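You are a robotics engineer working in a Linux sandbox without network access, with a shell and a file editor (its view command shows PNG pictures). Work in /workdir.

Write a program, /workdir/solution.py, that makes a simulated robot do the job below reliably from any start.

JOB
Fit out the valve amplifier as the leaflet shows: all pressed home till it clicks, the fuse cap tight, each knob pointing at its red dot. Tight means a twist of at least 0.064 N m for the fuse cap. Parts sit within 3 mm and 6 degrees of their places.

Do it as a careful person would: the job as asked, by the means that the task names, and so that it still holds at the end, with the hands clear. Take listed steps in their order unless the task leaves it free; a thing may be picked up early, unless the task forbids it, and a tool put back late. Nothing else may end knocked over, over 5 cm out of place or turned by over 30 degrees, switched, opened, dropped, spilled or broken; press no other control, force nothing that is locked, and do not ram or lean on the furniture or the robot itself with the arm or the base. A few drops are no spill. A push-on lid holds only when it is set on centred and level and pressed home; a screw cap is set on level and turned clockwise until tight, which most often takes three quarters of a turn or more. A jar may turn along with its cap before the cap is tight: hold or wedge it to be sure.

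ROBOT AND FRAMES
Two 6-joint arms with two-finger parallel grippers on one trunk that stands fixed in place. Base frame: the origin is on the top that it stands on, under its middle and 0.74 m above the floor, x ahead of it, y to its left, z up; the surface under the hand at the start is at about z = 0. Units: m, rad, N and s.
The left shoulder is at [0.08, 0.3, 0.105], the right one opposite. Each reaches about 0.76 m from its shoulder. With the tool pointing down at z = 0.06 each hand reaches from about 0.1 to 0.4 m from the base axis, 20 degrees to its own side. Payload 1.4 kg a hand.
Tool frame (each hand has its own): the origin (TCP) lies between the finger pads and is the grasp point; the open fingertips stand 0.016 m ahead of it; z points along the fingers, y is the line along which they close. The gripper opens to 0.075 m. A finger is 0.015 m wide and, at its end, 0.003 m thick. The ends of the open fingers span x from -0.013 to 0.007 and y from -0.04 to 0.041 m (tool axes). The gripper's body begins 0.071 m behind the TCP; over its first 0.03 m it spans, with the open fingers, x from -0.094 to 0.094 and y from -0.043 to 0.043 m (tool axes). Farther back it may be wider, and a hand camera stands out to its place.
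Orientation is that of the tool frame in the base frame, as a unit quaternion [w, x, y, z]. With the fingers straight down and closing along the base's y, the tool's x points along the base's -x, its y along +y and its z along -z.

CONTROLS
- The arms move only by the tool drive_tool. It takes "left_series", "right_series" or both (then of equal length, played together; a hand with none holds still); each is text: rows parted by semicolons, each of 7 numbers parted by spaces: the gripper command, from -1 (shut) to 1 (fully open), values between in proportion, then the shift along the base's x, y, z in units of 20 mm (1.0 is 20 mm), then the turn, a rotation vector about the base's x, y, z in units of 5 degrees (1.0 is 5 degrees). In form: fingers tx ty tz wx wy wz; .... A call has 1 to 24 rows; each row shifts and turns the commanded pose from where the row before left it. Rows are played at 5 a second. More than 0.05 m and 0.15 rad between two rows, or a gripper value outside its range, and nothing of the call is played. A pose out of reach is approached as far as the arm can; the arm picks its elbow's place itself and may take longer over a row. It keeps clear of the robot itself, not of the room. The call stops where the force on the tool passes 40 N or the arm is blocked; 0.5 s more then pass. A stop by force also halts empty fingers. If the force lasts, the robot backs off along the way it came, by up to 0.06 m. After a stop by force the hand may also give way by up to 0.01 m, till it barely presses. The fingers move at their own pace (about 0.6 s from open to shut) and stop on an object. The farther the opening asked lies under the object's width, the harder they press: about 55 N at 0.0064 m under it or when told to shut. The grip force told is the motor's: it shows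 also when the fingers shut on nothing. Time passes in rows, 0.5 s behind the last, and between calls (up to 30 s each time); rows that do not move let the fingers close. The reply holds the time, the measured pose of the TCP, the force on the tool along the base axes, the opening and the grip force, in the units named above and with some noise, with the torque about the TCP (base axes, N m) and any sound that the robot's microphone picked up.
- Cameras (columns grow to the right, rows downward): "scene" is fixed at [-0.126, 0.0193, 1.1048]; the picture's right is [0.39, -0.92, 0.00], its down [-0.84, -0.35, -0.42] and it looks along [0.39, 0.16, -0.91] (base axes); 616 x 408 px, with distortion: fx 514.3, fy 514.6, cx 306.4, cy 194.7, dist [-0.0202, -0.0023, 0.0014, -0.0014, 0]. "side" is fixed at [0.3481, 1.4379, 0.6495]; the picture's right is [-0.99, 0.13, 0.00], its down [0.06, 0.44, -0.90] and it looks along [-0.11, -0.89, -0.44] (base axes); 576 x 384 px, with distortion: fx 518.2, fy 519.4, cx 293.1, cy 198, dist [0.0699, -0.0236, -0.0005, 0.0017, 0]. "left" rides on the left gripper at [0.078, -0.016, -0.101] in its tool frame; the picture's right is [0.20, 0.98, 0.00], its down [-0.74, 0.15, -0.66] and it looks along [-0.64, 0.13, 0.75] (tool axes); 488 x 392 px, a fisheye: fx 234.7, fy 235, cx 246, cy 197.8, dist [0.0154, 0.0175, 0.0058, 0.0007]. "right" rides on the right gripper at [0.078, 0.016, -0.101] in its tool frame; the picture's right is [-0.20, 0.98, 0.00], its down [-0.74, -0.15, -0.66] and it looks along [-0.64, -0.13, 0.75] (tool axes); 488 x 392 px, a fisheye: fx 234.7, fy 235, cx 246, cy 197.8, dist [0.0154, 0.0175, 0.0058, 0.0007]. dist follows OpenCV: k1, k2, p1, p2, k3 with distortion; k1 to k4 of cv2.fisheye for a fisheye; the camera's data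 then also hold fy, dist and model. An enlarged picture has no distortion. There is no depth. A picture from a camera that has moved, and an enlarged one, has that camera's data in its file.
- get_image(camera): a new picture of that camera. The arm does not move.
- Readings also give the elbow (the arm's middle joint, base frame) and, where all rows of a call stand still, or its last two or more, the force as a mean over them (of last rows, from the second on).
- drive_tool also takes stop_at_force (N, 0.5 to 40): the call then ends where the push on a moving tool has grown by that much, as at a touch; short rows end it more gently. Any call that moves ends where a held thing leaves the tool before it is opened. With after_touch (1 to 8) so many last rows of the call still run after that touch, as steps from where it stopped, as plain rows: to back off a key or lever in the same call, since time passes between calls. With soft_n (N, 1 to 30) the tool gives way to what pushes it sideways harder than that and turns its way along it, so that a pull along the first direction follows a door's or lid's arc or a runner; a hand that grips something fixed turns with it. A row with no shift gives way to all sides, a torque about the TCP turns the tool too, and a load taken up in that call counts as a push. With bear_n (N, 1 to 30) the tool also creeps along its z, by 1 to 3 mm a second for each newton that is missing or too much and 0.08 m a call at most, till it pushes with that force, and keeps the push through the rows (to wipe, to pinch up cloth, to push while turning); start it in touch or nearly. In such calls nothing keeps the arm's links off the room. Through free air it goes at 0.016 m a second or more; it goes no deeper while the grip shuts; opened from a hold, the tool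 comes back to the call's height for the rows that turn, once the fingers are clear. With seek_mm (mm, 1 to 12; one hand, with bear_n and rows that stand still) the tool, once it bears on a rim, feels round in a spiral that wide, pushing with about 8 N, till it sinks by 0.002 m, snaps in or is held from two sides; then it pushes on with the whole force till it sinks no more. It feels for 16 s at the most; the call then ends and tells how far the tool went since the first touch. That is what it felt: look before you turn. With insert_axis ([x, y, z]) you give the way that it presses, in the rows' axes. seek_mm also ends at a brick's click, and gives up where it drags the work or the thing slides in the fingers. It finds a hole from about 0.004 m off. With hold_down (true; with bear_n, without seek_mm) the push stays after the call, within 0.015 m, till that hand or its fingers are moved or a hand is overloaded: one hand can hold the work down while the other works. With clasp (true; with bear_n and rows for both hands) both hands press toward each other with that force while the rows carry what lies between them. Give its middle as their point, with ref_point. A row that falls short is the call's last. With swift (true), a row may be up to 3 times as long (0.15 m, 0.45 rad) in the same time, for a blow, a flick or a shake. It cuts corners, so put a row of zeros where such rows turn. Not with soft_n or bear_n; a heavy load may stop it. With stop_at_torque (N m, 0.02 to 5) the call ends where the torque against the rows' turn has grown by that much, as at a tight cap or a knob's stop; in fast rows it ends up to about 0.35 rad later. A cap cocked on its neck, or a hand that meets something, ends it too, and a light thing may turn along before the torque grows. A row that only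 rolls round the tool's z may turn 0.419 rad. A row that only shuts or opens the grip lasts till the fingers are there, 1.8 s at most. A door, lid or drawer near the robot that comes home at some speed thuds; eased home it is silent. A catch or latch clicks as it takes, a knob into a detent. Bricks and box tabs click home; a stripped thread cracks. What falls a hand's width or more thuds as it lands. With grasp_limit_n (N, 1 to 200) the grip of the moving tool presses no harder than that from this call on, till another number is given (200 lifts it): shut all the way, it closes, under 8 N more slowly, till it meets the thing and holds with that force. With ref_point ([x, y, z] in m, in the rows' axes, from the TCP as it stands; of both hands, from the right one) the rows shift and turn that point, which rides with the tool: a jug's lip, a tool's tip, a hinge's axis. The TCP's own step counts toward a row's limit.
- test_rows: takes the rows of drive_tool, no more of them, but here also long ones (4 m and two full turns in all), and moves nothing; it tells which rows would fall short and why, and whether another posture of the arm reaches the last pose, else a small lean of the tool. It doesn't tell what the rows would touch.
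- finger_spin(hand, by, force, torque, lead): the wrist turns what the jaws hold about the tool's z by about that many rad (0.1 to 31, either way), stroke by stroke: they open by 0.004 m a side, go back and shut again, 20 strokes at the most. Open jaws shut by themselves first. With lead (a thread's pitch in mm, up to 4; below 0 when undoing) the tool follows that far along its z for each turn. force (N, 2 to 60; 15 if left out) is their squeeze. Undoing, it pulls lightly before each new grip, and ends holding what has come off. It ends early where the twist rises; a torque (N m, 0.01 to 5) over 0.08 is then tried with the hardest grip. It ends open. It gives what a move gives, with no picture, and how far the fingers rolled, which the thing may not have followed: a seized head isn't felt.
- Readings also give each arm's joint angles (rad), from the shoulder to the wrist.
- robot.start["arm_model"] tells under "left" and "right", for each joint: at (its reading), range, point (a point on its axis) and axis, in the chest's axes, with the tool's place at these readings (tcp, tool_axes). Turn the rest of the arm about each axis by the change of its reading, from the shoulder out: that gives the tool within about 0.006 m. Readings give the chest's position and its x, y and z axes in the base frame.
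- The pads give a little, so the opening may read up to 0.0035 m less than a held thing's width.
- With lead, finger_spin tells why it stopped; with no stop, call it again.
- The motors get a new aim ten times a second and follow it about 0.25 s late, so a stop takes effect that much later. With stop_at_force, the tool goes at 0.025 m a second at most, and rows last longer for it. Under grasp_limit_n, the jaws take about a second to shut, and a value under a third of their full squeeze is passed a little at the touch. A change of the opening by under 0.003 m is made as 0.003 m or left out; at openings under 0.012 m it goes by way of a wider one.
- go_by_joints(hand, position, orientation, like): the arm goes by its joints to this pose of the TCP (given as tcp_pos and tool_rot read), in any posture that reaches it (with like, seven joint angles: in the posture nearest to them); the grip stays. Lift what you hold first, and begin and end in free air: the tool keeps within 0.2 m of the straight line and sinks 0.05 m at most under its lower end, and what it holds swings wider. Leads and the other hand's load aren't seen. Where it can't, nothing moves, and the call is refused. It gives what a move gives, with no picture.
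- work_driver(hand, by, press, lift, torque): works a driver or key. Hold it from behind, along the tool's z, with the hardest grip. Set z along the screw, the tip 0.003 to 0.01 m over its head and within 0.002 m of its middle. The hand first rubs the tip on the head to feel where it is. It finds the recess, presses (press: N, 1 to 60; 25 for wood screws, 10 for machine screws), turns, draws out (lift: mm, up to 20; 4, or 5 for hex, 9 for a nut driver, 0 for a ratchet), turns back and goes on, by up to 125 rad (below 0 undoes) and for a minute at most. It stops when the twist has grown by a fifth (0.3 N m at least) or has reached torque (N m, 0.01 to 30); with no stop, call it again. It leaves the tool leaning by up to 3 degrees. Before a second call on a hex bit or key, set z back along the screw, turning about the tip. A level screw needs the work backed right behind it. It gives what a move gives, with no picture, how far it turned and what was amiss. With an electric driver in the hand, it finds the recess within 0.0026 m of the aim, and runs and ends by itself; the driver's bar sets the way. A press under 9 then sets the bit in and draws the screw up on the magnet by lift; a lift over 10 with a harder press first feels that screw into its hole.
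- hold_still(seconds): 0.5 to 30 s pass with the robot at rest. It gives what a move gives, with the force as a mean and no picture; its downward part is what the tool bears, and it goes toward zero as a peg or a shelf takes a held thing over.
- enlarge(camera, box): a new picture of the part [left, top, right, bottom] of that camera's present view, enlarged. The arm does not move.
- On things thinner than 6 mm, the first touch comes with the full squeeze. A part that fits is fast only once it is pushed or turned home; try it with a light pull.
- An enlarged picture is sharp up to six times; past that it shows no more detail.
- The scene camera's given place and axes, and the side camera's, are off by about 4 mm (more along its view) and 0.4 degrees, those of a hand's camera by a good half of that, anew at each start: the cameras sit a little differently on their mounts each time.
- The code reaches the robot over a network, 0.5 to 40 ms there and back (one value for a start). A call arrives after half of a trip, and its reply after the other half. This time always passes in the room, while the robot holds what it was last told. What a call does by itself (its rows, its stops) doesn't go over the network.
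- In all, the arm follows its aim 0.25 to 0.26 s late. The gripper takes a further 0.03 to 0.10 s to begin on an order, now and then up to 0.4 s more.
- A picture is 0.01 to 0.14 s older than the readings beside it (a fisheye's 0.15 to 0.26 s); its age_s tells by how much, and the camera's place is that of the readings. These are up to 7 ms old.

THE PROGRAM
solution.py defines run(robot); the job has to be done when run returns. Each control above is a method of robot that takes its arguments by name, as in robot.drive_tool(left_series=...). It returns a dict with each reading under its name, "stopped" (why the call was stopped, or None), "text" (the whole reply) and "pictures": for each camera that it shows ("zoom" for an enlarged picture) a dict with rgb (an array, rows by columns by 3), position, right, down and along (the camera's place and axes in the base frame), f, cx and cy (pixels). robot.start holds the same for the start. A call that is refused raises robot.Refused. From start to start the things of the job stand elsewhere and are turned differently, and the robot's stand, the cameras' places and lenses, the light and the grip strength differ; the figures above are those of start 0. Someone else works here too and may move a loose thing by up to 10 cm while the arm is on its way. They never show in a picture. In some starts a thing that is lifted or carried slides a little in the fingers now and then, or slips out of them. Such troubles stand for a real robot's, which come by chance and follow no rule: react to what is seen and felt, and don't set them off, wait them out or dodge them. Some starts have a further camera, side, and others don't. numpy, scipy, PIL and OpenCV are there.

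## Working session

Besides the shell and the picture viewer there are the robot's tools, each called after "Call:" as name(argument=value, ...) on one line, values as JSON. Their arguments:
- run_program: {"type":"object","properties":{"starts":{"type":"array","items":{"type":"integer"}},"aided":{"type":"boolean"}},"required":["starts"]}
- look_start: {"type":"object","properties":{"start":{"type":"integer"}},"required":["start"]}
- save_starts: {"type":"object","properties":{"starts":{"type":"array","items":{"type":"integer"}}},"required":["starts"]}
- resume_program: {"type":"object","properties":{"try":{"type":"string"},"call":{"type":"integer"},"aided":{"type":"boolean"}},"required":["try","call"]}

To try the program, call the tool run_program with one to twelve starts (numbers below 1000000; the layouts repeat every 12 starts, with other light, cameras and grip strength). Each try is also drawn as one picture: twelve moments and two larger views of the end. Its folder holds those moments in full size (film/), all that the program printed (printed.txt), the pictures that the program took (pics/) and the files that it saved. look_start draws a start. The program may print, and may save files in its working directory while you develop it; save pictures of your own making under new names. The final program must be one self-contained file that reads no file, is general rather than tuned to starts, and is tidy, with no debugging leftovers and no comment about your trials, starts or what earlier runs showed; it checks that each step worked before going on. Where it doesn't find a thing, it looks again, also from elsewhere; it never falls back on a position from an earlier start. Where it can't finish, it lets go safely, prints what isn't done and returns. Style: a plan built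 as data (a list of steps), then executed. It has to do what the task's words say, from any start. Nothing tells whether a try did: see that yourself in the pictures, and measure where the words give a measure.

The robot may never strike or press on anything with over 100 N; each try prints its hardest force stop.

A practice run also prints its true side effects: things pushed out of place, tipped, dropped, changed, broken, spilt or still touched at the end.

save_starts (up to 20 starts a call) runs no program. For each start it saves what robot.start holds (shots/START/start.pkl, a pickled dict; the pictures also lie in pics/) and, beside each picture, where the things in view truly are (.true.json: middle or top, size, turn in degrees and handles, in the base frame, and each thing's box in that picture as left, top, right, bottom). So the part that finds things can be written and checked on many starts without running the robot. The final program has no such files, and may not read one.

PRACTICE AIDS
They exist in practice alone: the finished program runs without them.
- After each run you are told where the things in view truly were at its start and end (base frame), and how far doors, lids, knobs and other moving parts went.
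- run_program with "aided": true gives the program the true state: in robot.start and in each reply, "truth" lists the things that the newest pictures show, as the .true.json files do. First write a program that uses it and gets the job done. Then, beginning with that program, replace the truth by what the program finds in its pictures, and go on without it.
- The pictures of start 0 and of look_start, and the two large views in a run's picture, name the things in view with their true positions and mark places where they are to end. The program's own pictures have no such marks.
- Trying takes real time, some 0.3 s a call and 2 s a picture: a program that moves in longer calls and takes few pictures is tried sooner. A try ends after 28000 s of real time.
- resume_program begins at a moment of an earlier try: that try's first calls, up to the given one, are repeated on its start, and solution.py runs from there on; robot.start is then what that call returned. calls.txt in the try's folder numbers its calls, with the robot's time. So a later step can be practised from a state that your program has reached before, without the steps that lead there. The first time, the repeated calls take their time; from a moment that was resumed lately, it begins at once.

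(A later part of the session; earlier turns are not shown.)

```bash
cd /workdir && ls -la . src dev && cat mk.sh && wc -l src/*.py && cat src/a_geometry.py src/b_shape.py
```

```text
.:
total 100
drwxr-xr-x  9 agent agent  4096 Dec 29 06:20 .
drwxr-xr-x 22 root  root   4096 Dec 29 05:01 ..
drwxr-xr-x  2 agent agent  4096 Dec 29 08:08 __pycache__
drwxr-xr-x  2 agent agent  4096 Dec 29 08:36 dev
-rwxr-xr-x  1 agent agent   107 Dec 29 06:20 mk.sh
drwxr-xr-x  2 agent agent  4096 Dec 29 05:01 pics
drwxr-xr-x 49 agent agent  4096 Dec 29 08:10 runs
drwxr-xr-x 29 agent agent  4096 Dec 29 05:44 shots
-rw-r--r--  1 agent agent 59749 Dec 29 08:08 solution.py
drwxr-xr-x  2 agent agent  4096 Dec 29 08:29 src
drwxr-xr-x  3 agent agent  4096 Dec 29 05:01 start0

dev:
total 156
drwxr-xr-x 2 agent agent 4096 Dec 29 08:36 .
drwxr-xr-x 9 agent agent 4096 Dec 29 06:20 ..
-rw-r--r-- 1 agent agent 1249 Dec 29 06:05 an1.py
-rw-r--r-- 1 agent agent 1769 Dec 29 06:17 an2.py
-rw-r--r-- 1 agent agent 2260 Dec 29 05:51 ba.py
-rw-r--r-- 1 agent agent 4195 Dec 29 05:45 base0.py
-rw-r--r-- 1 agent agent 1067 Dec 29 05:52 cal_c.py
-rw-r--r-- 1 agent agent 3465 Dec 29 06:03 cal_f.py
-rw-r--r-- 1 agent agent 2833 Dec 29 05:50 cal_models.py
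-rw-r--r-- 1 agent agent 3537 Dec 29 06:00 cal_p2.py
-rw-r--r-- 1 agent agent 2423 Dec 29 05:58 cal_parts.py
-rw-r--r-- 1 agent agent 2550 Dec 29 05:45 e1.py
-rw-r--r-- 1 agent agent 2468 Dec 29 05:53 e2.py
-rw-r--r-- 1 agent agent  688 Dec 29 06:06 e3.py
-rw-r--r-- 1 agent agent 1096 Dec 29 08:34 f1.py
-rw-r--r-- 1 agent agent  947 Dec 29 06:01 fing0.py
-rw-r--r-- 1 agent agent 3687 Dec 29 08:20 hooks.py
-rw-r--r-- 1 agent agent  785 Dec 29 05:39 kin0.py
-rw-r--r-- 1 agent agent 2781 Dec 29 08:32 lib.py
-rw-r--r-- 1 agent agent  185 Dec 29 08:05 m1.py
-rw-r--r-- 1 agent agent  213 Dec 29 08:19 m2.py
-rw-r--r-- 1 agent agent  603 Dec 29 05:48 mont.py
-rw-r--r-- 1 agent agent 1180 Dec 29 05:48 ortho.py
-rw-r--r-- 1 agent agent  938 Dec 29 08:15 s1.py
-rw-r--r-- 1 agent agent 1325 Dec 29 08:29 s2.py
-rw-r--r-- 1 agent agent  653 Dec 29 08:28 s3.py
-rw-r--r-- 1 agent agent 2139 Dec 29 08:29 s4.py
-rw-r--r-- 1 agent agent 1000 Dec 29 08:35 s5.py
-rw-r--r-- 1 agent agent  634 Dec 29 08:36 s6.py
-rw-r--r-- 1 agent agent 1889 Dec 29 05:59 sideview.py
-rw-r--r-- 1 agent agent  245 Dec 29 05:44 truth.py
-rw-r--r-- 1 agent agent 1659 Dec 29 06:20 x1.py
-rw-r--r-- 1 agent agent 2763 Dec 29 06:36 x2.py
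-rw-r--r-- 1 agent agent  647 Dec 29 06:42 x3.py
-rw-r--r-- 1 agent agent 3135 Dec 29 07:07 x4.py
-rw-r--r-- 1 agent agent  880 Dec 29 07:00 x5.py
-rw-r--r-- 1 agent agent 3107 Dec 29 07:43 x6.py
-rw-r--r-- 1 agent agent 2202 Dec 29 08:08 x7.py

src:
total 96
drwxr-xr-x 2 agent agent  4096 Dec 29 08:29 .
drwxr-xr-x 9 agent agent  4096 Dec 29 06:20 ..
-rw-r--r-- 1 agent agent  2508 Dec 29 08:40 a_geometry.py
-rw-r--r-- 1 agent agent  7505 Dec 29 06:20 b_shape.py
-rw-r--r-- 1 agent agent 13060 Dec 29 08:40 c_vision.py
-rw-r--r-- 1 agent agent  8251 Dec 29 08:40 d_models.py
-rw-r--r-- 1 agent agent  5085 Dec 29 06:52 e_kinematics.py
-rw-r--r-- 1 agent agent  7097 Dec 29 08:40 f_arm.py
-rw-r--r-- 1 agent agent  8054 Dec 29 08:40 g_bench.py
-rw-r--r-- 1 agent agent 22911 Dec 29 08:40 h_job.py
#!/bin/sh
cd /workdir; cat src/[a-y]*.py dev/hooks.py "$@" > solution.py; python -m py_compile solution.py
  116 src/a_geometry.py
  142 src/b_shape.py
  240 src/c_vision.py
  168 src/d_models.py
  113 src/e_kinematics.py
  152 src/f_arm.py
  170 src/g_bench.py
  446 src/h_job.py
 1547 total
import itertools
from collections import namedtuple

import cv2
import numpy as np
from scipy.optimize import least_squares
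from scipy.spatial import ConvexHull
from scipy.spatial.transform import Rotation

MM = 0.001
DEG = np.pi / 180
UP = np.array([0.0, 0.0, 1.0])
YAWS = np.arange(24) * 15 * DEG


class Failure(Exception):
    """Something that did not work out."""


# ---------------------------------------------------------------- geometry

def turn(axis, angle):
    """Rotation matrix (or a stack of them) about a coordinate axis."""
    c, s = np.cos(angle), np.sin(angle)
    i, j = (axis + 1) % 3, (axis + 2) % 3
    R = np.zeros(np.shape(angle) + (3, 3))
    R[..., axis, axis] = 1
    R[..., i, i], R[..., j, j], R[..., j, i], R[..., i, j] = c, c, s, -s
    return R


def frame(R=np.eye(3), p=(0, 0, 0)):
    T = np.zeros(np.broadcast_shapes(np.shape(R)[:-2], np.shape(p)[:-1]) + (4, 4))
    T[..., :3, :3], T[..., :3, 3], T[..., 3, 3] = R, p, 1
    return T


def shift(x, y, z):
    return frame(p=(x, y, z))


def above(pose, height):
    return shift(0, 0, height) @ pose


def flat(x, y, yaw, z=0.0):
    return frame(turn(2, yaw), (x, y, z))


def inv(T):
    return frame(T[:3, :3].T, -T[:3, :3].T @ T[:3, 3])


def apply(T, points):
    return np.asarray(points) @ T[:3, :3].T + T[:3, 3]


def rotvec(R):
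    return Rotation.from_matrix(R).as_rotvec()


def rotmat(v):
    return Rotation.from_rotvec(v).as_matrix()


def nudge(d):
    """The small motion (shift, rotation vector) as a frame."""
    return frame(rotmat(d[3:6]), d[:3])


def twist(T):
    return np.r_[T[:3, 3], rotvec(T[:3, :3])]


def yaw_of(T):
    return np.arctan2(T[1, 0], T[0, 0])


def tilt_of(T):
    return np.arccos(np.clip(T[2, 2], -1, 1))


def place_of(T):
    return np.r_[T[:2, 3], yaw_of(T)]


def wrap(angle):
    return (angle + np.pi) % (2 * np.pi) - np.pi


def norm(v):
    return np.linalg.norm(v, axis=-1)


def unit(v):
    return v / (norm(v)[..., None] + 1e-12)


def swing(a, b):
    """The least rotation that takes direction a to direction b."""
    axis = np.cross(a, b)
    return rotmat(unit(axis) * np.arctan2(norm(axis), a @ b))


def spread_of(millimetres, degrees):
    return np.diag(np.r_[np.array(millimetres) * MM, np.array(degrees) * DEG] ** 2)


def carry_spread(T):
    """Maps a small motion given in frame T to the same motion in T's parent."""
    R, A = T[:3, :3], np.zeros((6, 6))
    A[:3, :3] = A[3:, 3:] = R
    A[:3, 3:] = np.cross(T[:3, 3], R.T).T
    return A


# ---------------------------------------------------------------- shapes

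class Shape:
    """A rigid thing: the edges that it shows and the solids that hide others. Built in mm."""

    def __init__(self):
        self.creases = np.zeros((0, 4, 3))
        self.convex = np.zeros(0, bool)
        self.walls = np.zeros((0, 6))
        self.tubes = np.zeros((0, 6))
        self.hulls = []

    def crease(self, points, tangents, face_a, face_b, convex=True):
        new = np.stack(np.broadcast_arrays(points * MM, tangents, face_a, face_b), 1)
        self.creases = np.concatenate([self.creases, new])
        self.convex = np.r_[self.convex, np.full(len(new), convex)]
        return self

    def ring(self, x, y, r, z, face_a=(0, 1), face_b=(0, 1), convex=True):
        """A level circle between two faces, whose normals are given as (outward, upward)."""
        count = 24 if r < 6.1 else 48
        a = (np.arange(count) + 0.5) * 2 * np.pi / count
        out = np.c_[np.cos(a), np.sin(a), 0 * a]
        return self.crease(out * r + (x, y, z), np.cross(UP, out), out * face_a[0] + UP * face_a[1],
                           out * face_b[0] + UP * face_b[1], convex)

    def line(self, a, b, face_a=UP, face_b=UP, convex=True, step=4.0):
        a, b = np.array(a, float), np.array(b, float)
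        count = max(2, round(norm(b - a) / step))
        along = (np.arange(count)[:, None] + 0.5) / count
        return self.crease(a + (b - a) * along, unit(b - a), np.array(face_a), np.array(face_b), convex)

    def lathe(self, x, y, profile, smooth=(), solid=True):
        """A turned body. The profile (r, z) runs up the outside, over the top and down any bore."""
        profile = np.array(profile, float)
        steps = unit(np.diff(profile, axis=0))
        faces = np.c_[steps[:, 1], -steps[:, 0]]
        for k, (r, z) in enumerate(profile):
            if r > 0 and k not in smooth:
                a, b = faces[max(k - 1, 0)], faces[min(k, len(faces) - 1)]
                self.ring(x, y, r, z, a, b, a[0] * b[1] - a[1] * b[0] >= 0)
        bores = [(min(p[1], q[1]), p[0]) for p, q in zip(profile, profile[1:]) if q[1] < p[1]]
        bore = max([r for _, r in bores], default=-1)
        for p, q, face in zip(profile, profile[1:], faces):
            if q[1] > p[1]:
                count = max(1, round(norm(q - p) / 1.7))
                at = p + (q - p) * (np.arange(count)[:, None] + 0.5) / count
                new = np.c_[np.tile((x, y), (count, 1)) * MM, at * MM, np.tile(face, (count, 1))]
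                self.walls = np.r_[self.walls, new]
                if solid:
                    self.tubes = np.r_[self.tubes, np.array([[x, y, p[1], q[1], bore, min(p[0], q[0])]]) * MM]
        return self

    def hull(self, corners):
        self.hulls.append(np.unique(ConvexHull(np.array(corners) * MM).equations.round(9), axis=0))
        return self

    def box(self, x0, x1, y0, y1, z0, z1):
        return self.hull(list(itertools.product((x0, x1), (y0, y1), (z0, z1))))

    def post(self, x, y, r, z0, z1):
        self.tubes = np.r_[self.tubes, np.array([[x, y, z0, z1, -1, r]]) * MM]
        return self

    def prism(self, outline, z0, z1, step=4.0, foot=True, solid=True):
        """An upright body over a convex outline that runs anticlockwise."""
        outline = np.array(outline, float)
        sides = np.cross(unit(np.c_[np.roll(outline, -1, 0) - outline, np.zeros(len(outline))]), UP)
        for k, (a, b) in enumerate(zip(outline, np.roll(outline, -1, 0))):
            self.line((*a, z1), (*b, z1), UP, sides[k], step=step)
            if foot:
                self.line((*a, z0), (*b, z0), sides[k], sides[k], step=step)
                self.line((*a, z0), (*a, z1), sides[k - 1], sides[k], step=step)
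        return self.hull([(*p, z) for p in outline for z in (z0, z1)]) if solid else self

    def add(self, other, pose):
        """Takes in another shape that stands upright at pose."""
        creases = other.creases @ pose[:3, :3].T
        creases[:, 0] += pose[:3, 3]
        walls, tubes = other.walls.copy(), other.tubes.copy()
        for rows, levels in ((walls, slice(3, 4)), (tubes, slice(2, 4))):
            rows[:, :2] = rows[:, :2] @ pose[:2, :2].T + pose[:2, 3]
            rows[:, levels] += pose[2, 3]
        self.creases, self.convex = np.concatenate([self.creases, creases]), np.r_[self.convex, other.convex]
        self.walls, self.tubes = np.r_[self.walls, walls], np.r_[self.tubes, tubes]
        self.hulls += [planes @ inv(pose) for planes in other.hulls]
        return self

    def gaps(self, points):
        """About how far each point lies outside each of the solids."""
        x, y, z0, z1, _, r = self.tubes.T[:, :, None]
        beside = np.hypot(points[:, 0] - x, points[:, 1] - y) - r
        beyond = np.maximum(z0 - points[:, 2], points[:, 2] - z1)
        gaps = [(planes[:, :3] @ points.T + planes[:, 3:]).max(0) for planes in self.hulls]
        return np.array([*gaps, *np.maximum(beside, beyond)])

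    def edges(self, eye):
        """Edge points and tangents as seen from eye, and which of them face it."""
        points, tangents, face_a, face_b = self.creases.transpose(1, 0, 2)
        ray = unit(eye - points)
        a, b = (ray * face_a).sum(1) > 0.03, (ray * face_b).sum(1) > 0.03
        found = [(points, tangents, np.where(self.convex, a | b, a & b))]
        x, y, r, z, out, up = self.walls.T
        cosine = (r - up * (eye[2] - z) / out) / np.hypot(eye[0] - x, eye[1] - y)
        for side in (-1, 1):
            angle = np.arctan2(eye[1] - y, eye[0] - x) + side * np.arccos(np.clip(cosine, -1, 1))
            c, s = np.cos(angle), np.sin(angle)
            points = np.c_[x + r * c, y + r * s, z]
            found.append((points, unit(np.cross(np.c_[out * c, out * s, up], points - eye)), abs(cosine) < 0.97))
        return [np.concatenate(column) for column in zip(*found)]

    def hides(self, points, eye, margin=-0.15 * MM):
        """Which points this shape, grown by margin, hides from eye."""
        ray = eye - points
        hidden = np.zeros(len(points), bool)
        if len(self.tubes):
            x, y, z0, z1, inner, outer = self.tubes.T[:, :, None]
            rise = np.where(abs(ray[:, 2]) < 1e-9, 1e-9, ray[:, 2])
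            ta, tb = (z0 - margin - points[:, 2]) / rise, (z1 + margin - points[:, 2]) / rise
            first, last = np.maximum(np.minimum(ta, tb), 0), np.minimum(np.maximum(ta, tb), 1)
            dx, dy = points[:, 0] - x, points[:, 1] - y
            nearest = -(dx * ray[:, 0] + dy * ray[:, 1]) / (ray[:, 0] ** 2 + ray[:, 1] ** 2 + 1e-12)
            near, start, end = (np.hypot(dx + t * ray[:, 0], dy + t * ray[:, 1])
                                for t in (np.clip(nearest, first, last), first, last))
            hidden |= ((last > first) & (near < outer + margin) & (np.maximum(start, end) > inner - margin)).any(0)
        for planes in self.hulls:
            gap = points @ planes[:, :3].T + planes[:, 3] - margin
            rate = ray @ planes[:, :3].T
            t = -gap / np.where(abs(rate) < 1e-12, 1e-12, rate)
            enter = np.where(rate <= -1e-12, t, 0).max(1).clip(0)
            hidden |= np.where(rate > -1e-12, t, 1).min(1).clip(None, 1) > enter
        return hidden


def rectangle(x0, x1, y0, y1):
    return [(x0, y0), (x1, y0), (x1, y1), (x0, y1)]


def polygon(x, y, r, corners, start):
    return [(x + r * np.cos(a), y + r * np.sin(a)) for a in start + np.arange(corners) * 2 * np.pi / corners]
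```

```bash
cd /workdir && cat src/c_vision.py
```

```text
# ---------------------------------------------------------------- pictures and edge fitting

class Picture:
    """A picture with its lens. Points are given in the camera's own frame."""

    def __init__(self, data):
        self.data, self.rgb, self.maps = data, data["rgb"], {}
        self.height, self.width = self.rgb.shape[:2]
        self.fisheye = data.get("model") == "fisheye"
        axes = Rotation.from_matrix(np.c_[data["right"], data["down"], data["along"]]).as_matrix()
        self.pose = frame(axes, data["position"])
        red, green, blue = cv2.split(np.log(cv2.GaussianBlur(self.rgb.astype(np.float32), (0, 0), 0.6) + 25))
        chroma = [cv2.GaussianBlur(c, (0, 0), 0.7) for c in (2.0 * (red - green), 1.2 * (green - blue))]
        self.tones = cv2.merge([0.3 * red + 0.5 * green + 0.2 * blue] + chroma)

    def project(self, points):
        x, y, z = np.moveaxis(np.asarray(points), -1, 0)
        lens = self.data
        if self.fisheye:
            r = np.hypot(x, y) + 1e-12
            angle = np.arctan2(r, z)
            scale = angle * np.polyval([*lens["dist"][::-1], 1], angle ** 2) / r
            x, y = x * scale, y * scale
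        else:
            x, y = x / np.maximum(z, 1e-4), y / np.maximum(z, 1e-4)
            if "dist" in lens:
                k1, k2, p1, p2, k3 = lens["dist"]
                r = np.minimum(x * x + y * y, 1.5)
                gain = np.polyval([k3, k2, k1, 1], r)
                x, y = (x * gain + 2 * p1 * x * y + p2 * (r + 2 * x * x),
                        y * gain + 2 * p2 * x * y + p1 * (r + 2 * y * y))
        return np.stack([lens["cx"] + lens["f"] * x, lens["cy"] + lens.get("fy", lens["f"]) * y], -1) + PIXEL_ORIGIN

    def inside(self, pixels, border=3):
        u, v = np.moveaxis(pixels, -1, 0)
        good = (u > border) & (u < self.width - 1 - border) & (v > border) & (v < self.height - 1 - border)
        if self.fisheye:
            good &= np.hypot(u - self.data["cx"], v - self.data["cy"]) < 0.515 * self.width - border
        return good

    def sample(self, pixels, image=None):
        pixels = pixels.astype(np.float32)
        return cv2.remap(self.tones if image is None else image, pixels[..., 0], pixels[..., 1],
                         cv2.INTER_LINEAR, borderMode=cv2.BORDER_REPLICATE)

    def contrast(self, pixels, normals, offsets):
        """How much the picture changes across each edge, at each offset along its normal."""
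        tangents = normals[:, ::-1] * (1, -1)
        at = pixels[:, None] + normals[:, None] * offsets[:, None]
        across = sum(self.sample(at + (0.75 * normals + k * tangents)[:, None])
                     - self.sample(at + (k * tangents - 0.75 * normals)[:, None]) for k in (-1.3, 0, 1.3))
        return norm(across) / 3 * self.inside(at)


class Camera:
    def __init__(self, robot, name):
        self.robot, self.name = robot, name

    def wide(self):
        return Picture(self.robot.get_image(camera=self.name)["pictures"][self.name])

    def close_up(self, wide, points, widest=200):
        """An enlarged picture of the part of the view that holds these points (camera's frame)."""
        pixels = wide.project(points)
        low, high = pixels.min(0), pixels.max(0)
        half = np.clip((high - low).max() / 2 + 8, 40, widest / 2)
        middle = np.clip((low + high) / 2, half + 1, np.array([wide.width, wide.height]) - half - 1)
        box = [int(v) for v in (*middle - half, *middle + half)]
        return Picture(self.robot.enlarge(camera=self.name, box=box)["pictures"]["zoom"])


PIXEL_ORIGIN = -0.5
Edges = namedtuple("Edges", "picture index points pixels normals slope share")
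Fit = namedtuple("Fit", "pose spread share count")


def visible_edges(picture, shape, pose, covers=()):
    """The shape's edges in a picture, with how far each moves (px) as the shape moves in its own frame."""
    eye = inv(pose)[:3, 3]
    points, tangents, facing = shape.edges(eye)
    placed = apply(pose, points)
    shown = np.flatnonzero(facing)
    shown = shown[~shape.hides(points[shown], eye)]
    index = shown[picture.inside(picture.project(placed[shown])) & (placed[shown, 2] > 0.01)]
    for cover, cover_pose, margin in covers:
        back = inv(cover_pose)
        index = index[~cover.hides(apply(back, placed[index]), back[:3, 3], margin)]
    points, placed = points[index], placed[index]
    pixels = picture.project(placed)
    moves = np.stack([picture.project(placed + 1e-5 * axis) - pixels for axis in pose[:3, :3].T], 1) / 1e-5
    normals = unit(np.einsum("nk,nkj->nj", tangents[index], moves))[:, ::-1] * (1, -1)
    slope = np.einsum("nkj,nj->nk", moves, normals)
    return Edges(picture, index, points, pixels, normals, np.c_[slope, np.cross(points, slope)],
                 len(index) / max(len(shown), 1))


def edge_peaks(edges, reach, keep=4):
    """The strongest few changes along each edge's normal: their offsets and their clearness (0 to 1)."""
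    offsets = np.arange(-reach - 1, reach + 1.01, 0.5)
    g = edges.picture.contrast(edges.pixels, edges.normals, offsets)
    left, mid, right = g[:, :-2], g[:, 1:-1], g[:, 2:]
    strength = np.where((mid > left) & (mid >= right) & (left > 0) & (right > 0), mid, 0)
    where = offsets[1:-1] + 0.25 * (right - left) / np.maximum(2 * mid - left - right, 1e-9)
    best = np.argsort(-strength, 1)[:, :keep]
    strength = np.take_along_axis(strength, best, 1)
    return np.take_along_axis(where, best, 1), strength ** 2 / (strength ** 2 + 0.07 ** 2)


def settle(pictures, shape, pose, prior, spread, covers, widths):
    """Pulls a pose onto the nearest edges, narrowing the search through the widths (px of a plain picture)."""
    trust = np.linalg.inv(spread)
    share, count, known = 0.0, 0, trust
    for width in widths:
        parts = []
        for picture in pictures:
            edges = visible_edges(picture, shape, pose, covers)
            if len(edges.index):
                zoom = 1.0 if "dist" in picture.data else np.sqrt(max(picture.data["f"] / 235, 1))
                where, clear = edge_peaks(edges, np.ceil(2.5 * width * zoom + 1))
                parts.append((edges.slope / zoom, where / zoom, clear))
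        if not parts:
            break
        slope, where, clear = (np.concatenate(column) for column in zip(*parts))
        off, step = twist(inv(prior) @ pose), np.zeros(6)
        for _ in range(4):
            miss = where - (slope @ step)[:, None]
            likely = clear * np.exp(-0.5 * (miss / width) ** 2)
            weight = likely / (likely.sum(1, keepdims=True) + 0.25) / (2.0 * width) ** 2
            known = trust + slope.T @ (slope * weight.sum(1)[:, None])
            step = np.linalg.solve(known, slope.T @ (weight * where).sum(1) - trust @ off)
        pose = pose @ nudge(step)
        share, count = likely.max(1).mean(), len(slope)
    return Fit(pose, np.linalg.inv(known), share, count)


def match(maps, edges, pose, steps, most=350):
    """How well the edges of a shape at pose meet the picture's, after each small step of the shape."""
    way = np.round(np.arctan2(edges.normals[:, 1], edges.normals[:, 0]) / np.pi * 8).astype(int) % 8
    pick = np.sort(np.unique((edges.pixels / 1.5).astype(int) @ (8, 1 << 16) + way, return_index=True)[1])
    pick = pick[np.linspace(0, len(pick) - 1, min(len(pick), most)).astype(int)]
    points, pixels, picture = edges.points[pick], edges.pixels[pick], edges.picture
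    moved = points + 1e-4 * np.concatenate([np.eye(3)[:, None] + 0 * points, np.cross(np.eye(3)[:, None], points)])
    moves = ((picture.project(apply(pose, moved)) - pixels) / 1e-4).astype(np.float32)
    steps, pixels = steps.astype(np.float32), pixels.astype(np.float32)
    u = pixels[:, 0] + steps @ moves[..., 0]
    v = (pixels[:, 1] + steps @ moves[..., 1]).clip(0, picture.height - 1) + np.float32(way[pick] * picture.height)
    return cv2.remap(maps, u, v, cv2.INTER_NEAREST).mean(1)


def rough_poses(picture, shape, prior, spread, covers):
    """Searches the poses that the spread allows and gives the few whose edges match best."""
    edges = visible_edges(picture, shape, prior, covers)
    if len(edges.index) < 12:
        return [prior]
    root = np.linalg.cholesky(spread)
    _, size, ways = np.linalg.svd(edges.slope @ root / np.sqrt(len(edges.index)), full_matrices=False)
    grain = 1.3
    while np.prod(2 * np.floor(2.6 * size / grain) + 1) > 24000:
        grain *= 1.1
    if size[0] < 0.8:
        return [prior]
    grid = np.array(list(itertools.product(*[np.arange(-n, n + 1) * grain / max(s, 1e-9)
                                             for s, n in zip(size, np.floor(2.6 * size / grain))])))
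    grid = grid[norm(grid) < 3.2]
    steps = grid @ ways @ root.T
    score = match(direction_maps(picture, grain), edges, prior, steps) * (1 - 0.015 * (grid ** 2).sum(1))
    found = []
    for _ in range(4):
        best = np.argmax(score)
        found.append(prior @ nudge(steps[best]))
        score[norm((grid - grid[best]) * size) < 2.2 * grain] = -1
    return found


def direction_maps(picture, grain):
    """For eight directions, where the picture has an edge across that direction and not along it."""
    if grain in picture.maps:
        return picture.maps[grain]
    gx, gy = (cv2.Sobel(picture.tones, cv2.CV_32F, i, 1 - i, scale=0.19) for i in (1, 0))
    xx, xy, yy = (gx * gx).sum(2), (gx * gy).sum(2), (gy * gy).sum(2)
    valid = picture.inside(np.dstack(np.meshgrid(np.arange(picture.width), np.arange(picture.height))))
    maps = []
    for a in np.arange(8) * np.pi / 8:
        aligned = ((xx - yy) * np.cos(2 * a) + 2 * xy * np.sin(2 * a)) / (xx + yy + 0.07 ** 2)
        m = (valid * np.maximum(aligned, 0) ** 2).astype(np.float32)
        maps.append(cv2.GaussianBlur(m, (0, 0), 0.6 * grain) - 0.7 * cv2.GaussianBlur(m, (0, 0), 3 * grain + 2))
    return picture.maps.setdefault(grain, np.concatenate(maps))


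def fit_shape(pictures, shape, prior, spread, covers=(), start=None):
    """The pose of a shape in the camera's frame. The spread is the prior's, in the shape's own frame."""
    starts = rough_poses(pictures[0], shape, prior, spread, covers) if start is None else [start]
    tries = [settle(pictures[:1], shape, start, prior, spread, covers, (2.5, 1.6, 1.0, 0.8)) for start in starts]
    most = max(t.count for t in tries) + 1
    best = max(tries, key=lambda t: t.share * np.sqrt(t.count / most))
    return settle(pictures, shape, best.pose, prior, spread, covers, (1.0, 0.7, 0.5, 0.5))



def scan(picture, eye, shape, rest, area, yaws, grain):
    """Tries a resting shape all over an area (two corners) of the table. Gives rows of (score, x, y, yaw)."""
    maps, back, own = direction_maps(picture, grain), inv(eye), carry_spread(inv(rest))
    radius = norm(apply(rest, shape.creases[:, 0])[:, :2]).max()
    tile, found = 0.14 * norm(eye[:3, 3] - (*np.clip(eye[:2, 3], *area), rest[2, 3])), []
    for x, y in itertools.product(*[np.arange(low, high, tile) + tile / 2 for low, high in zip(*area)]):
        middle = apply(back, (x, y, rest[2, 3]))
        if middle[2] < 0.05 or not picture.inside(picture.project(middle), -radius * picture.data["f"] / middle[2] / 2):
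            continue
        pace = grain * norm(middle) / picture.data["f"]
        across = np.linspace(-tile / 2, tile / 2, int(tile / pace) + 2)
        count = int(2 * np.pi / len(yaws) * radius / pace) + 1 if len(yaws) > 1 else 1
        turns = ((np.arange(count) + 0.5) / count - 0.5) * 2 * np.pi / len(yaws)
        grid = np.stack(np.meshgrid(across, across, turns), -1).reshape(-1, 3)
        for yaw in yaws:
            pose = back @ flat(x, y, yaw) @ rest
            edges = visible_edges(picture, shape, pose)
            if len(edges.index) > 20:
                steps = np.c_[grid[:, :2] @ turn(2, yaw)[:2, :2], np.zeros((len(grid), 3)), grid[:, 2]] @ own.T
                score = match(maps, edges, pose, steps, 140) * np.sqrt(edges.share)
                found.append((score.max(), *(grid[np.argmax(score)] + (x, y, yaw))))
    return found


def likeness(picture, shape, pose, covers=()):
    """How clearly a picture shows the shape at this pose: near 0 for bare or cluttered ground."""
    edges = visible_edges(picture, shape, pose, covers)
    if len(edges.index) < 12:
        return 0.0
    grain = 1.0 if "dist" in picture.data else np.sqrt(max(picture.data["f"] / 235, 1))
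    return match(direction_maps(picture, grain), edges, pose, np.zeros((1, 6)), 600)[0] * np.sqrt(edges.share)


def pointer_turn(picture, pose):
    """By how much a knob's dark pointer line is turned from where its pose has it."""
    angles = np.arange(-180, 180) * DEG
    lines = np.array([[(x, y, 17.8) for y in np.linspace(3, 9, 13)] for x in (-2.3, -0.5, 0.5, 2.3)]) * MM
    points = apply(pose, np.einsum("aij,lpj->alpi", turn(2, angles), lines))
    tone = picture.sample(picture.project(points).reshape(len(angles), -1, 2))[..., 0].reshape(len(angles), 4, -1)
    return angles[np.argmax(np.minimum(tone[:, 0] - tone[:, 1], tone[:, 3] - tone[:, 2]).mean(1))]
```

```bash
cd /workdir && cat src/d_models.py src/e_kinematics.py
```

```text
# ---------------------------------------------------------------- the kit and the hand, in mm

DECK = 56.9
TRAY = 20.0
OCTAL_SOCKETS = [(-56, 48), (0, 48), (56, 48)]
NOVAL_SOCKETS = [(-132, -35), (-82, -14)]
SHAFTS = [(-40, -52), (15, -52), (70, -52)]
FUSE_HOLDER = (100, -12)
LAMP = (135, -52)


def chassis_shape():
    s = Shape().prism(rectangle(-169.9, 169.9, -89.8, 89.8), -DECK, -2.4, step=6, foot=False)
    for x, y in OCTAL_SOCKETS:
        s.lathe(x, y, [(15.44, 0), (15.44, 11.05), (10.7, 11.05), (10.7, 0), (0, 0)], smooth=(3,))
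    for x, y in NOVAL_SOCKETS:
        s.lathe(x, y, [(16.03, 0), (16.03, 1.7), (11.28, 1.7), (11.28, 11.34), (6.96, 11.34), (6.96, 2.4), (0, 2.4)],
                smooth=(0,))
    for x, y in SHAFTS:
        s.prism(polygon(x, y, 7.14, 6, np.pi / 6), 0, 2.64, step=2.4, foot=False)
        s.lathe(x, y, [(2.8, 2.64), (2.8, 13.7), (0, 13.7)]).ring(x, y + 19.5, 3.02, 0)
    s.lathe(*FUSE_HOLDER, [(10.42, 0), (10.42, 2.67), (6.14, 2.67), (6.14, 20.4), (3.57, 20.4), (3.57, 5)], smooth=(5,))
    s.prism(polygon(*LAMP, 10.15, 6, np.pi / 6), 0, 2.65, step=2.5, foot=False)
    s.lathe(*LAMP, [(4.7, 2.65), (4.7, 11), (0, 11)])
    for x, y in itertools.product((-160, 160), (5, -80)):
        s.ring(x, y, 2.57, 0.65)
    for x in (-128, 128):
        s.prism(rectangle(x - 34.9, x + 34.9, 35.3, 68.6), 0, 57).box(x - 28, x + 28, 22, 84, 0, 53)
    return s


def tray_shape(half_width, holes):
    s = Shape().prism(rectangle(-half_width, half_width, -90, 90), -TRAY, 0, step=3)
    for x, y, r in holes:
        s.ring(x, y, r, 0)
    return s


def easel_shape():
    """The leaflet's sheet, with its dark view from above, leaning on its stand."""
    def on_sheet(outline):
        return [(x, -96 + 0.523 * up, 14 + 0.852 * up) for x, up in outline]

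    sheet, face = on_sheet(rectangle(-210, 210, 0, 297)), np.array([0, -0.852, 0.523])
    s = Shape().hull(sheet + [(x, y, 0) for x in (-210, 210) for y in (-96, 97)])
    for outline, step in ((sheet, 14), (on_sheet(rectangle(36, 164, 11, 77.5)), 4)):
        for a, b in zip(outline, np.roll(outline, 1, 0)):
            s.line(a, b, face, face, step=step)
    return s


def valve_shape(base, glass, plate, mica, levels, getter):
    low, high = levels
    s = Shape().lathe(0, 0, base).lathe(0, 0, glass, smooth=range(9), solid=False)
    s.lathe(0, 0, [(plate, low), (plate, high - 0.3)], smooth=(1,)).ring(0, 0, mica, low)
    return s.lathe(0, 0, [(mica, high - 0.3), (mica, high), (0, high)], smooth=(0,)).lathe(0, 0, getter)


def knob_shape():
    s = Shape().lathe(0, 0, [(13.54, 0), (13.54, 3.2), (11.3, 3.2), (11.1, 15.8), (9.86, 17.7), (0, 17.7)], smooth=(3,))
    return s.prism(rectangle(-1.12, 1.12, 0, 11.45), 4, 17.85, step=0.8, foot=False, solid=False)


def fuse_shape():
    s = Shape().lathe(0, 0, [(3.14, 0), (3.14, 6), (2.96, 6)])
    return s.lathe(0, 0, [(2.96, 6), (2.96, 26)], smooth=(0, 1)).lathe(0, 0, [(3.14, 26), (3.14, 32), (0, 32)])


# A kind of part, upright about its foot: its bulk, the TCP's height on it and its width there.
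Kind = namedtuple("Kind", "name shape radius low high hold width")


def kind(name, shape, *sizes):
    return Kind(name, shape, *(np.array(sizes) * MM))


OUTPUT = kind("output valve", valve_shape(
    [(15.7, 0), (15.7, 17.9), (0, 17.9)], [(14.94, 17.9), (14.94, 64.3), (10.7, 72.7), (0, 75.5)],
    7.28, 9.78, (26.85, 56.7), [(13.38, 63.05), (11, 72.15), (0, 72.15)]), 15.7, -10, 75.5, 42, 30)
RECTIFIER = kind("rectifier valve", valve_shape(
    [(15.8, 0), (15.8, 17.8), (0, 17.8)], [(14.64, 17.8), (18.65, 47.7), (13.2, 61.2), (13.2, 71.8), (9.3, 79.5), (0, 82)],
    7.3, 9.79, (26.96, 56.6), [(11.63, 71.16), (8.5, 78.05), (0, 78.05)]), 18.7, -10, 82, 76.5, 27)
PREAMP = kind("preamp valve", valve_shape(
    [(10.1, 0), (10.1, 2.65), (0, 2.65)], [(10.34, 2), (10.34, 39.5), (6, 45.5), (1.3, 50.3)],
    5.05, 6.76, (10.97, 31.3), [(9.3, 38.07), (5.37, 44), (0, 44)]), 10.4, -7, 50.3, 27, 20.7)
SHIELD = kind("valve shield", Shape().lathe(0, 0, [(13.77, 0), (13.77, 62), (12.53, 64.2), (5.76, 64.2)], smooth=(1,)),
              13.8, 0, 64.2, 38, 27.5)
FUSE = kind("fuse", fuse_shape(), 3.2, 0, 32, 36, 6.3)
CAP = kind("fuse cap", Shape().lathe(0, 0, [(10.1, 0), (10.1, 22.85), (8.82, 25.08), (0, 25.08)], smooth=(1,)),
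           10.2, 0, 25.1, 25, 20)
LENS = kind("pilot lens", Shape().lathe(0, 0, [(8.68, 0), (8.68, 10.2), (6.45, 15.5), (0, 17)], smooth=(1, 2)),
            8.7, 0, 17, 18.5, 17.4)
KNOB = kind("knob", knob_shape(), 13.6, 0, 17.9, 21.5, 22.4)

# A thing that rests on the table: rest leads from its place there to its shape, and a search
# takes it for found at a likeness of clear.
Body = namedtuple("Body", "name shape rest clear")
TABLE = Body("table", Shape().box(-2000, 2000, -2000, 2000, -100, 0).post(0, 0, 45, 0, 900)
             .post(60, 300, 55, 0, 150).post(60, -300, 55, 0, 150), frame(), None)
CHASSIS = Body("chassis", chassis_shape(), shift(0, 0, DECK * MM), 0.22)
BLOCK = Body("valve block", tray_shape(65, [(-35, -60, 11.14), (-35, 60, 11.14), (35, 0, 11.14)]),
             shift(0, 0, TRAY * MM), 0.18)
BOARD = Body("parts board", tray_shape(85, [(0, 0, 4.25)]), shift(0, 0, TRAY * MM), 0.26)
LEAFLET = Body("leaflet", easel_shape(), frame(), 0.4)
STANDS = (CHASSIS, BOARD, BLOCK)
STOCK = ([(OUTPUT, BLOCK, -35, y, 0) for y in (-60, 60)] + [(RECTIFIER, BLOCK, 35, 0, 0)]
         + [(PREAMP, BLOCK, 35, y, 0) for y in (-65, 65)] + [(SHIELD, BOARD, x, 62, 0) for x in (-58, 58)]
         + [(FUSE, BOARD, 0, 0, -12), (CAP, BOARD, 58, 0, 0), (LENS, BOARD, -58, 0, 0)]
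         + [(KNOB, BOARD, x, -62, 0) for x in (-58, 0, 58)])

FINGER = np.array([(16, -6, 5, 3.0), (12, -7.7, 5.8, 3.6), (-15.7, -29, 5.9, 8.4), (-33, -43, 7, 17),
                   (-50, -92, 8, 24), (-70, -92, 8, 24)])


def bulk(part_kind):
    return Shape().post(0, 0, part_kind.radius / MM, part_kind.low / MM, part_kind.high / MM)


def lying(part_kind):
    """The pose of a part that lies along x, with its middle over the origin."""
    return frame(turn(1, 90 * DEG), (-(part_kind.low + part_kind.high) / 2, 0, part_kind.radius))


def hand_shape(width):
    """The fingers' outline as the hand's camera sees it, and their solids."""
    s = Shape().box(-94, 8, -43, 43, -101, -62)
    for side in (-1, 1):
        def at(x, thick, z):
            return x, side * (width / MM / 2 + thick), z
        front, inner = (1, 0, 0), (0, -side, 0)
        s.line(at(-7.73, 0, 12), at(-39.51, 0, -30), inner, inner, step=2)
        s.line(at(-6, 0, 13.67), at(0, 0, 14.69), inner, inner, step=0.6)
        s.line(at(5.76, 3.77, 10), at(5.86, 8.4, -15.74), front, front, step=1)
        s.line(at(4.55, 0.4, 16.62), at(4.55, 2.4, 16.62), front, front, step=0.25)
    return s


def hand_solid(width):
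    s = Shape().box(-94, 8, -43, 43, -101, -62)
    for side, pair in itertools.product((-1, 1), zip(FINGER, FINGER[1:])):
        s.hull([(x, side * (width / MM / 2 + t), z) for z, back, front, thick in pair
                for x in (back, front) for t in (0, thick)])
    return s


def hand_balls(width):
    """Balls (x, y, z, r; m) that line the hand."""
    balls = [(x, y, z, 6) for x in np.linspace(-88, 2, 7) for y in np.linspace(-37, 37, 6) for z in (-68, -95)]
    balls += [(85, y, -110, 19) for y in (-17, 17)] + [(35, 0, -115, 14), (-44, 0, -125, 32), (-44, 0, -170, 36)]
    for z in (16, 11, 5, -2, -9, -16, -24, -33, -42, -50, -60):
        back, front, thick = (np.interp(-z, -FINGER[:, 0], FINGER[:, k]) for k in (1, 2, 3))
        balls += [(x, side * (width / MM / 2 + t), z, 0) for side in (-1, 1) for t in (0, thick)
                  for x in np.linspace(back, front, 3 + int((front - back) / 14))]
    return np.array(balls) * MM


def skin(part_kind, pose):
    """Points all round a part."""
    r, levels = part_kind.radius, np.linspace(part_kind.low, part_kind.high, 7)
    return apply(pose, [(r * np.cos(a), r * np.sin(a), z) for a in np.arange(8) * np.pi / 4 for z in levels])


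def camera_mount(side):
    k = 1 if side == "left" else -1
    axes = np.c_[(0.2031 * k, 0.9792, 0), (-0.7381, 0.153 * k, -0.657), (-0.6433, 0.1335 * k, 0.7539)]
    return frame(Rotation.from_matrix(axes).as_matrix(), (0.078, -0.0165 * k, -0.1007))


# ---------------------------------------------------------------- the arm's geometry and its reading errors

LINKS = [((0, 0, 0), 2), ((0.02, 0, 0), 1), ((0, 0, 0.264), 1), ((-0.06, 0, 0.245), 1), ((0, 0, 0.074), 0), ((0, 0, 0), 2)]
TCP = np.array([0.044, 0, 0.1664])
LOWEST = np.array([-2.58, -1.536, 0.3, -1.536, -1.536, -2.059])
HIGHEST = np.array([2.58, 2.059, 3.054, 1.536, 1.536, 2.059])
STIFFNESS = np.array([80.0, 80.0, 80.0, 10.0, 10.0, 10.0])


def chain(base, q):
    """The frames of the six joints and of the tool, for one posture or a stack of them."""
    frames = [frame(p=base)]
    for k, (step, axis) in enumerate(LINKS):
        frames.append(frames[-1] @ frame(turn(axis, q[..., k]), step))
    return frames[1:] + [frames[-1] @ frame(p=TCP)]


def solve(base, T):
    """The joint angles for a tool pose or a stack of them; not a number where it is out of reach."""
    R = T[..., :3, :3]
    x, y, z = np.moveaxis(T[..., :3, 3] - R @ TCP - base, -1, 0)
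    pan = np.arctan2(y, x)
    L = turn(2, -pan) @ R
    pitch = np.arctan2(L[..., 0, 2], L[..., 2, 2]) % (2 * np.pi)
    r, z = np.hypot(x, y) - 0.02 - 0.074 * np.sin(pitch), z - 0.074 * np.cos(pitch)
    upper, fore = 0.264, np.hypot(0.06, 0.245)
    cosine = (r * r + z * z - upper ** 2 - fore ** 2) / (2 * upper * fore)
    bend = np.arccos(np.where(abs(cosine) <= 1, cosine, np.nan))
    shoulder = np.arctan2(r, z) - np.arctan2(fore * np.sin(bend), upper + fore * np.cos(bend))
    elbow = bend + np.arctan2(0.06, 0.245)
    return np.stack([pan, shoulder, elbow, pitch - shoulder - elbow, -np.arcsin(L[..., 1, 2].clip(-1, 1)),
                     np.arctan2(L[..., 1, 0], L[..., 1, 1])], -1)


def slack(q):
    """How far (rad) a posture is from the nearest joint limit."""
    return np.nan_to_num(np.minimum(q - LOWEST, HIGHEST - q).min(-1), nan=-1.0)


def pointing(yaw, lean):
    """The tool's axes with the fingers down and the camera looking along yaw, the fingers leaning that way."""
    return turn(2, yaw) @ turn(1, np.pi - lean)


def levers(q, point):
    """Each joint's torque under a unit force that pulls a point of the tool downward."""
    frames = chain((0, 0, 0), q)
    point = frames[-1][..., :3, :] @ (*point, 1)
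    return -np.stack([np.cross(F[..., :3, axis], point - F[..., :3, 3])[..., 2]
                      for F, (_, axis) in zip(frames, LINKS)], -1)


def sag(q, flex):
    """How far each joint gives under the arm's weight, which acts about at the hand."""
    return flex * levers(q, (-0.03, 0, -0.1))


def true_tool(base, q, error):
    """The tool's true pose. The error holds the joints' offsets and flex, the stand's shift and a local rest."""
    offsets, flex, stand, rest = error.reshape(4, 6)
    return frame(p=base) @ nudge(stand) @ chain((0, 0, 0), q + offsets + sag(q, flex))[-1] @ nudge(rest)


def read_posture(base, T, error):
    """The joint readings at which the tool truly has the pose T."""
    offsets, flex, stand, rest = error.reshape(4, 6)
    q = solve((0, 0, 0), inv(frame(p=base) @ nudge(stand)) @ T @ inv(nudge(rest))) - offsets
    return q - sag(q - sag(q, flex), flex)


class Belief:
    """A Kalman filter over named groups of numbers: each arm's errors and each thing's place."""

    def __init__(self):
        self.mean, self.spread, self.index = np.zeros(0), np.zeros((0, 0)), {}

    def __getitem__(self, name):
        return self.mean[self.index[name]]

    def set(self, name, mean, sizes):
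        if name not in self.index:
            self.index[name] = len(self.mean) + np.arange(len(mean))
            self.mean, self.spread = np.pad(self.mean, (0, len(mean))), np.pad(self.spread, (0, len(mean)))
        self.fade(self.index[name], 0.0, sizes)
        self.mean[self.index[name]] = mean

    def fade(self, index, keep, sizes):
        self.mean[index] *= keep
        self.spread[index] *= keep
        self.spread[:, index] *= keep
        self.loosen(index, np.sqrt(1 - keep ** 2) * np.asarray(sizes))

    def loosen(self, index, sizes):
        self.spread[index, index] += np.square(sizes)

    def expect(self, model, names):
        """The pose that a model of these groups predicts, its slope by all numbers, and its spread."""
        values = [self[name] for name in names]
        pose, slope = model(*values), np.zeros((6, len(self.mean)))
        for k, name in enumerate(names):
            for step, column in zip(1e-6 * np.eye(len(values[k])), self.index[name]):
                slope[:, column] = twist(inv(pose) @ model(*values[:k], values[k] + step, *values[k + 1:])) / 1e-6
        return pose, slope, slope @ self.spread @ slope.T + 1e-10 * np.eye(6)

    def correct(self, model, names, pose, spread):
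        """Takes in a pose and its spread, both found with the expected ones as their prior."""
        _, slope, before = self.expect(model, names)
        gain = self.spread @ slope.T @ np.linalg.inv(before)
        for _ in range(3):
            self.mean += gain @ twist(inv(model(*[self[name] for name in names])) @ pose)
        self.spread -= gain @ (before - spread) @ gain.T
```

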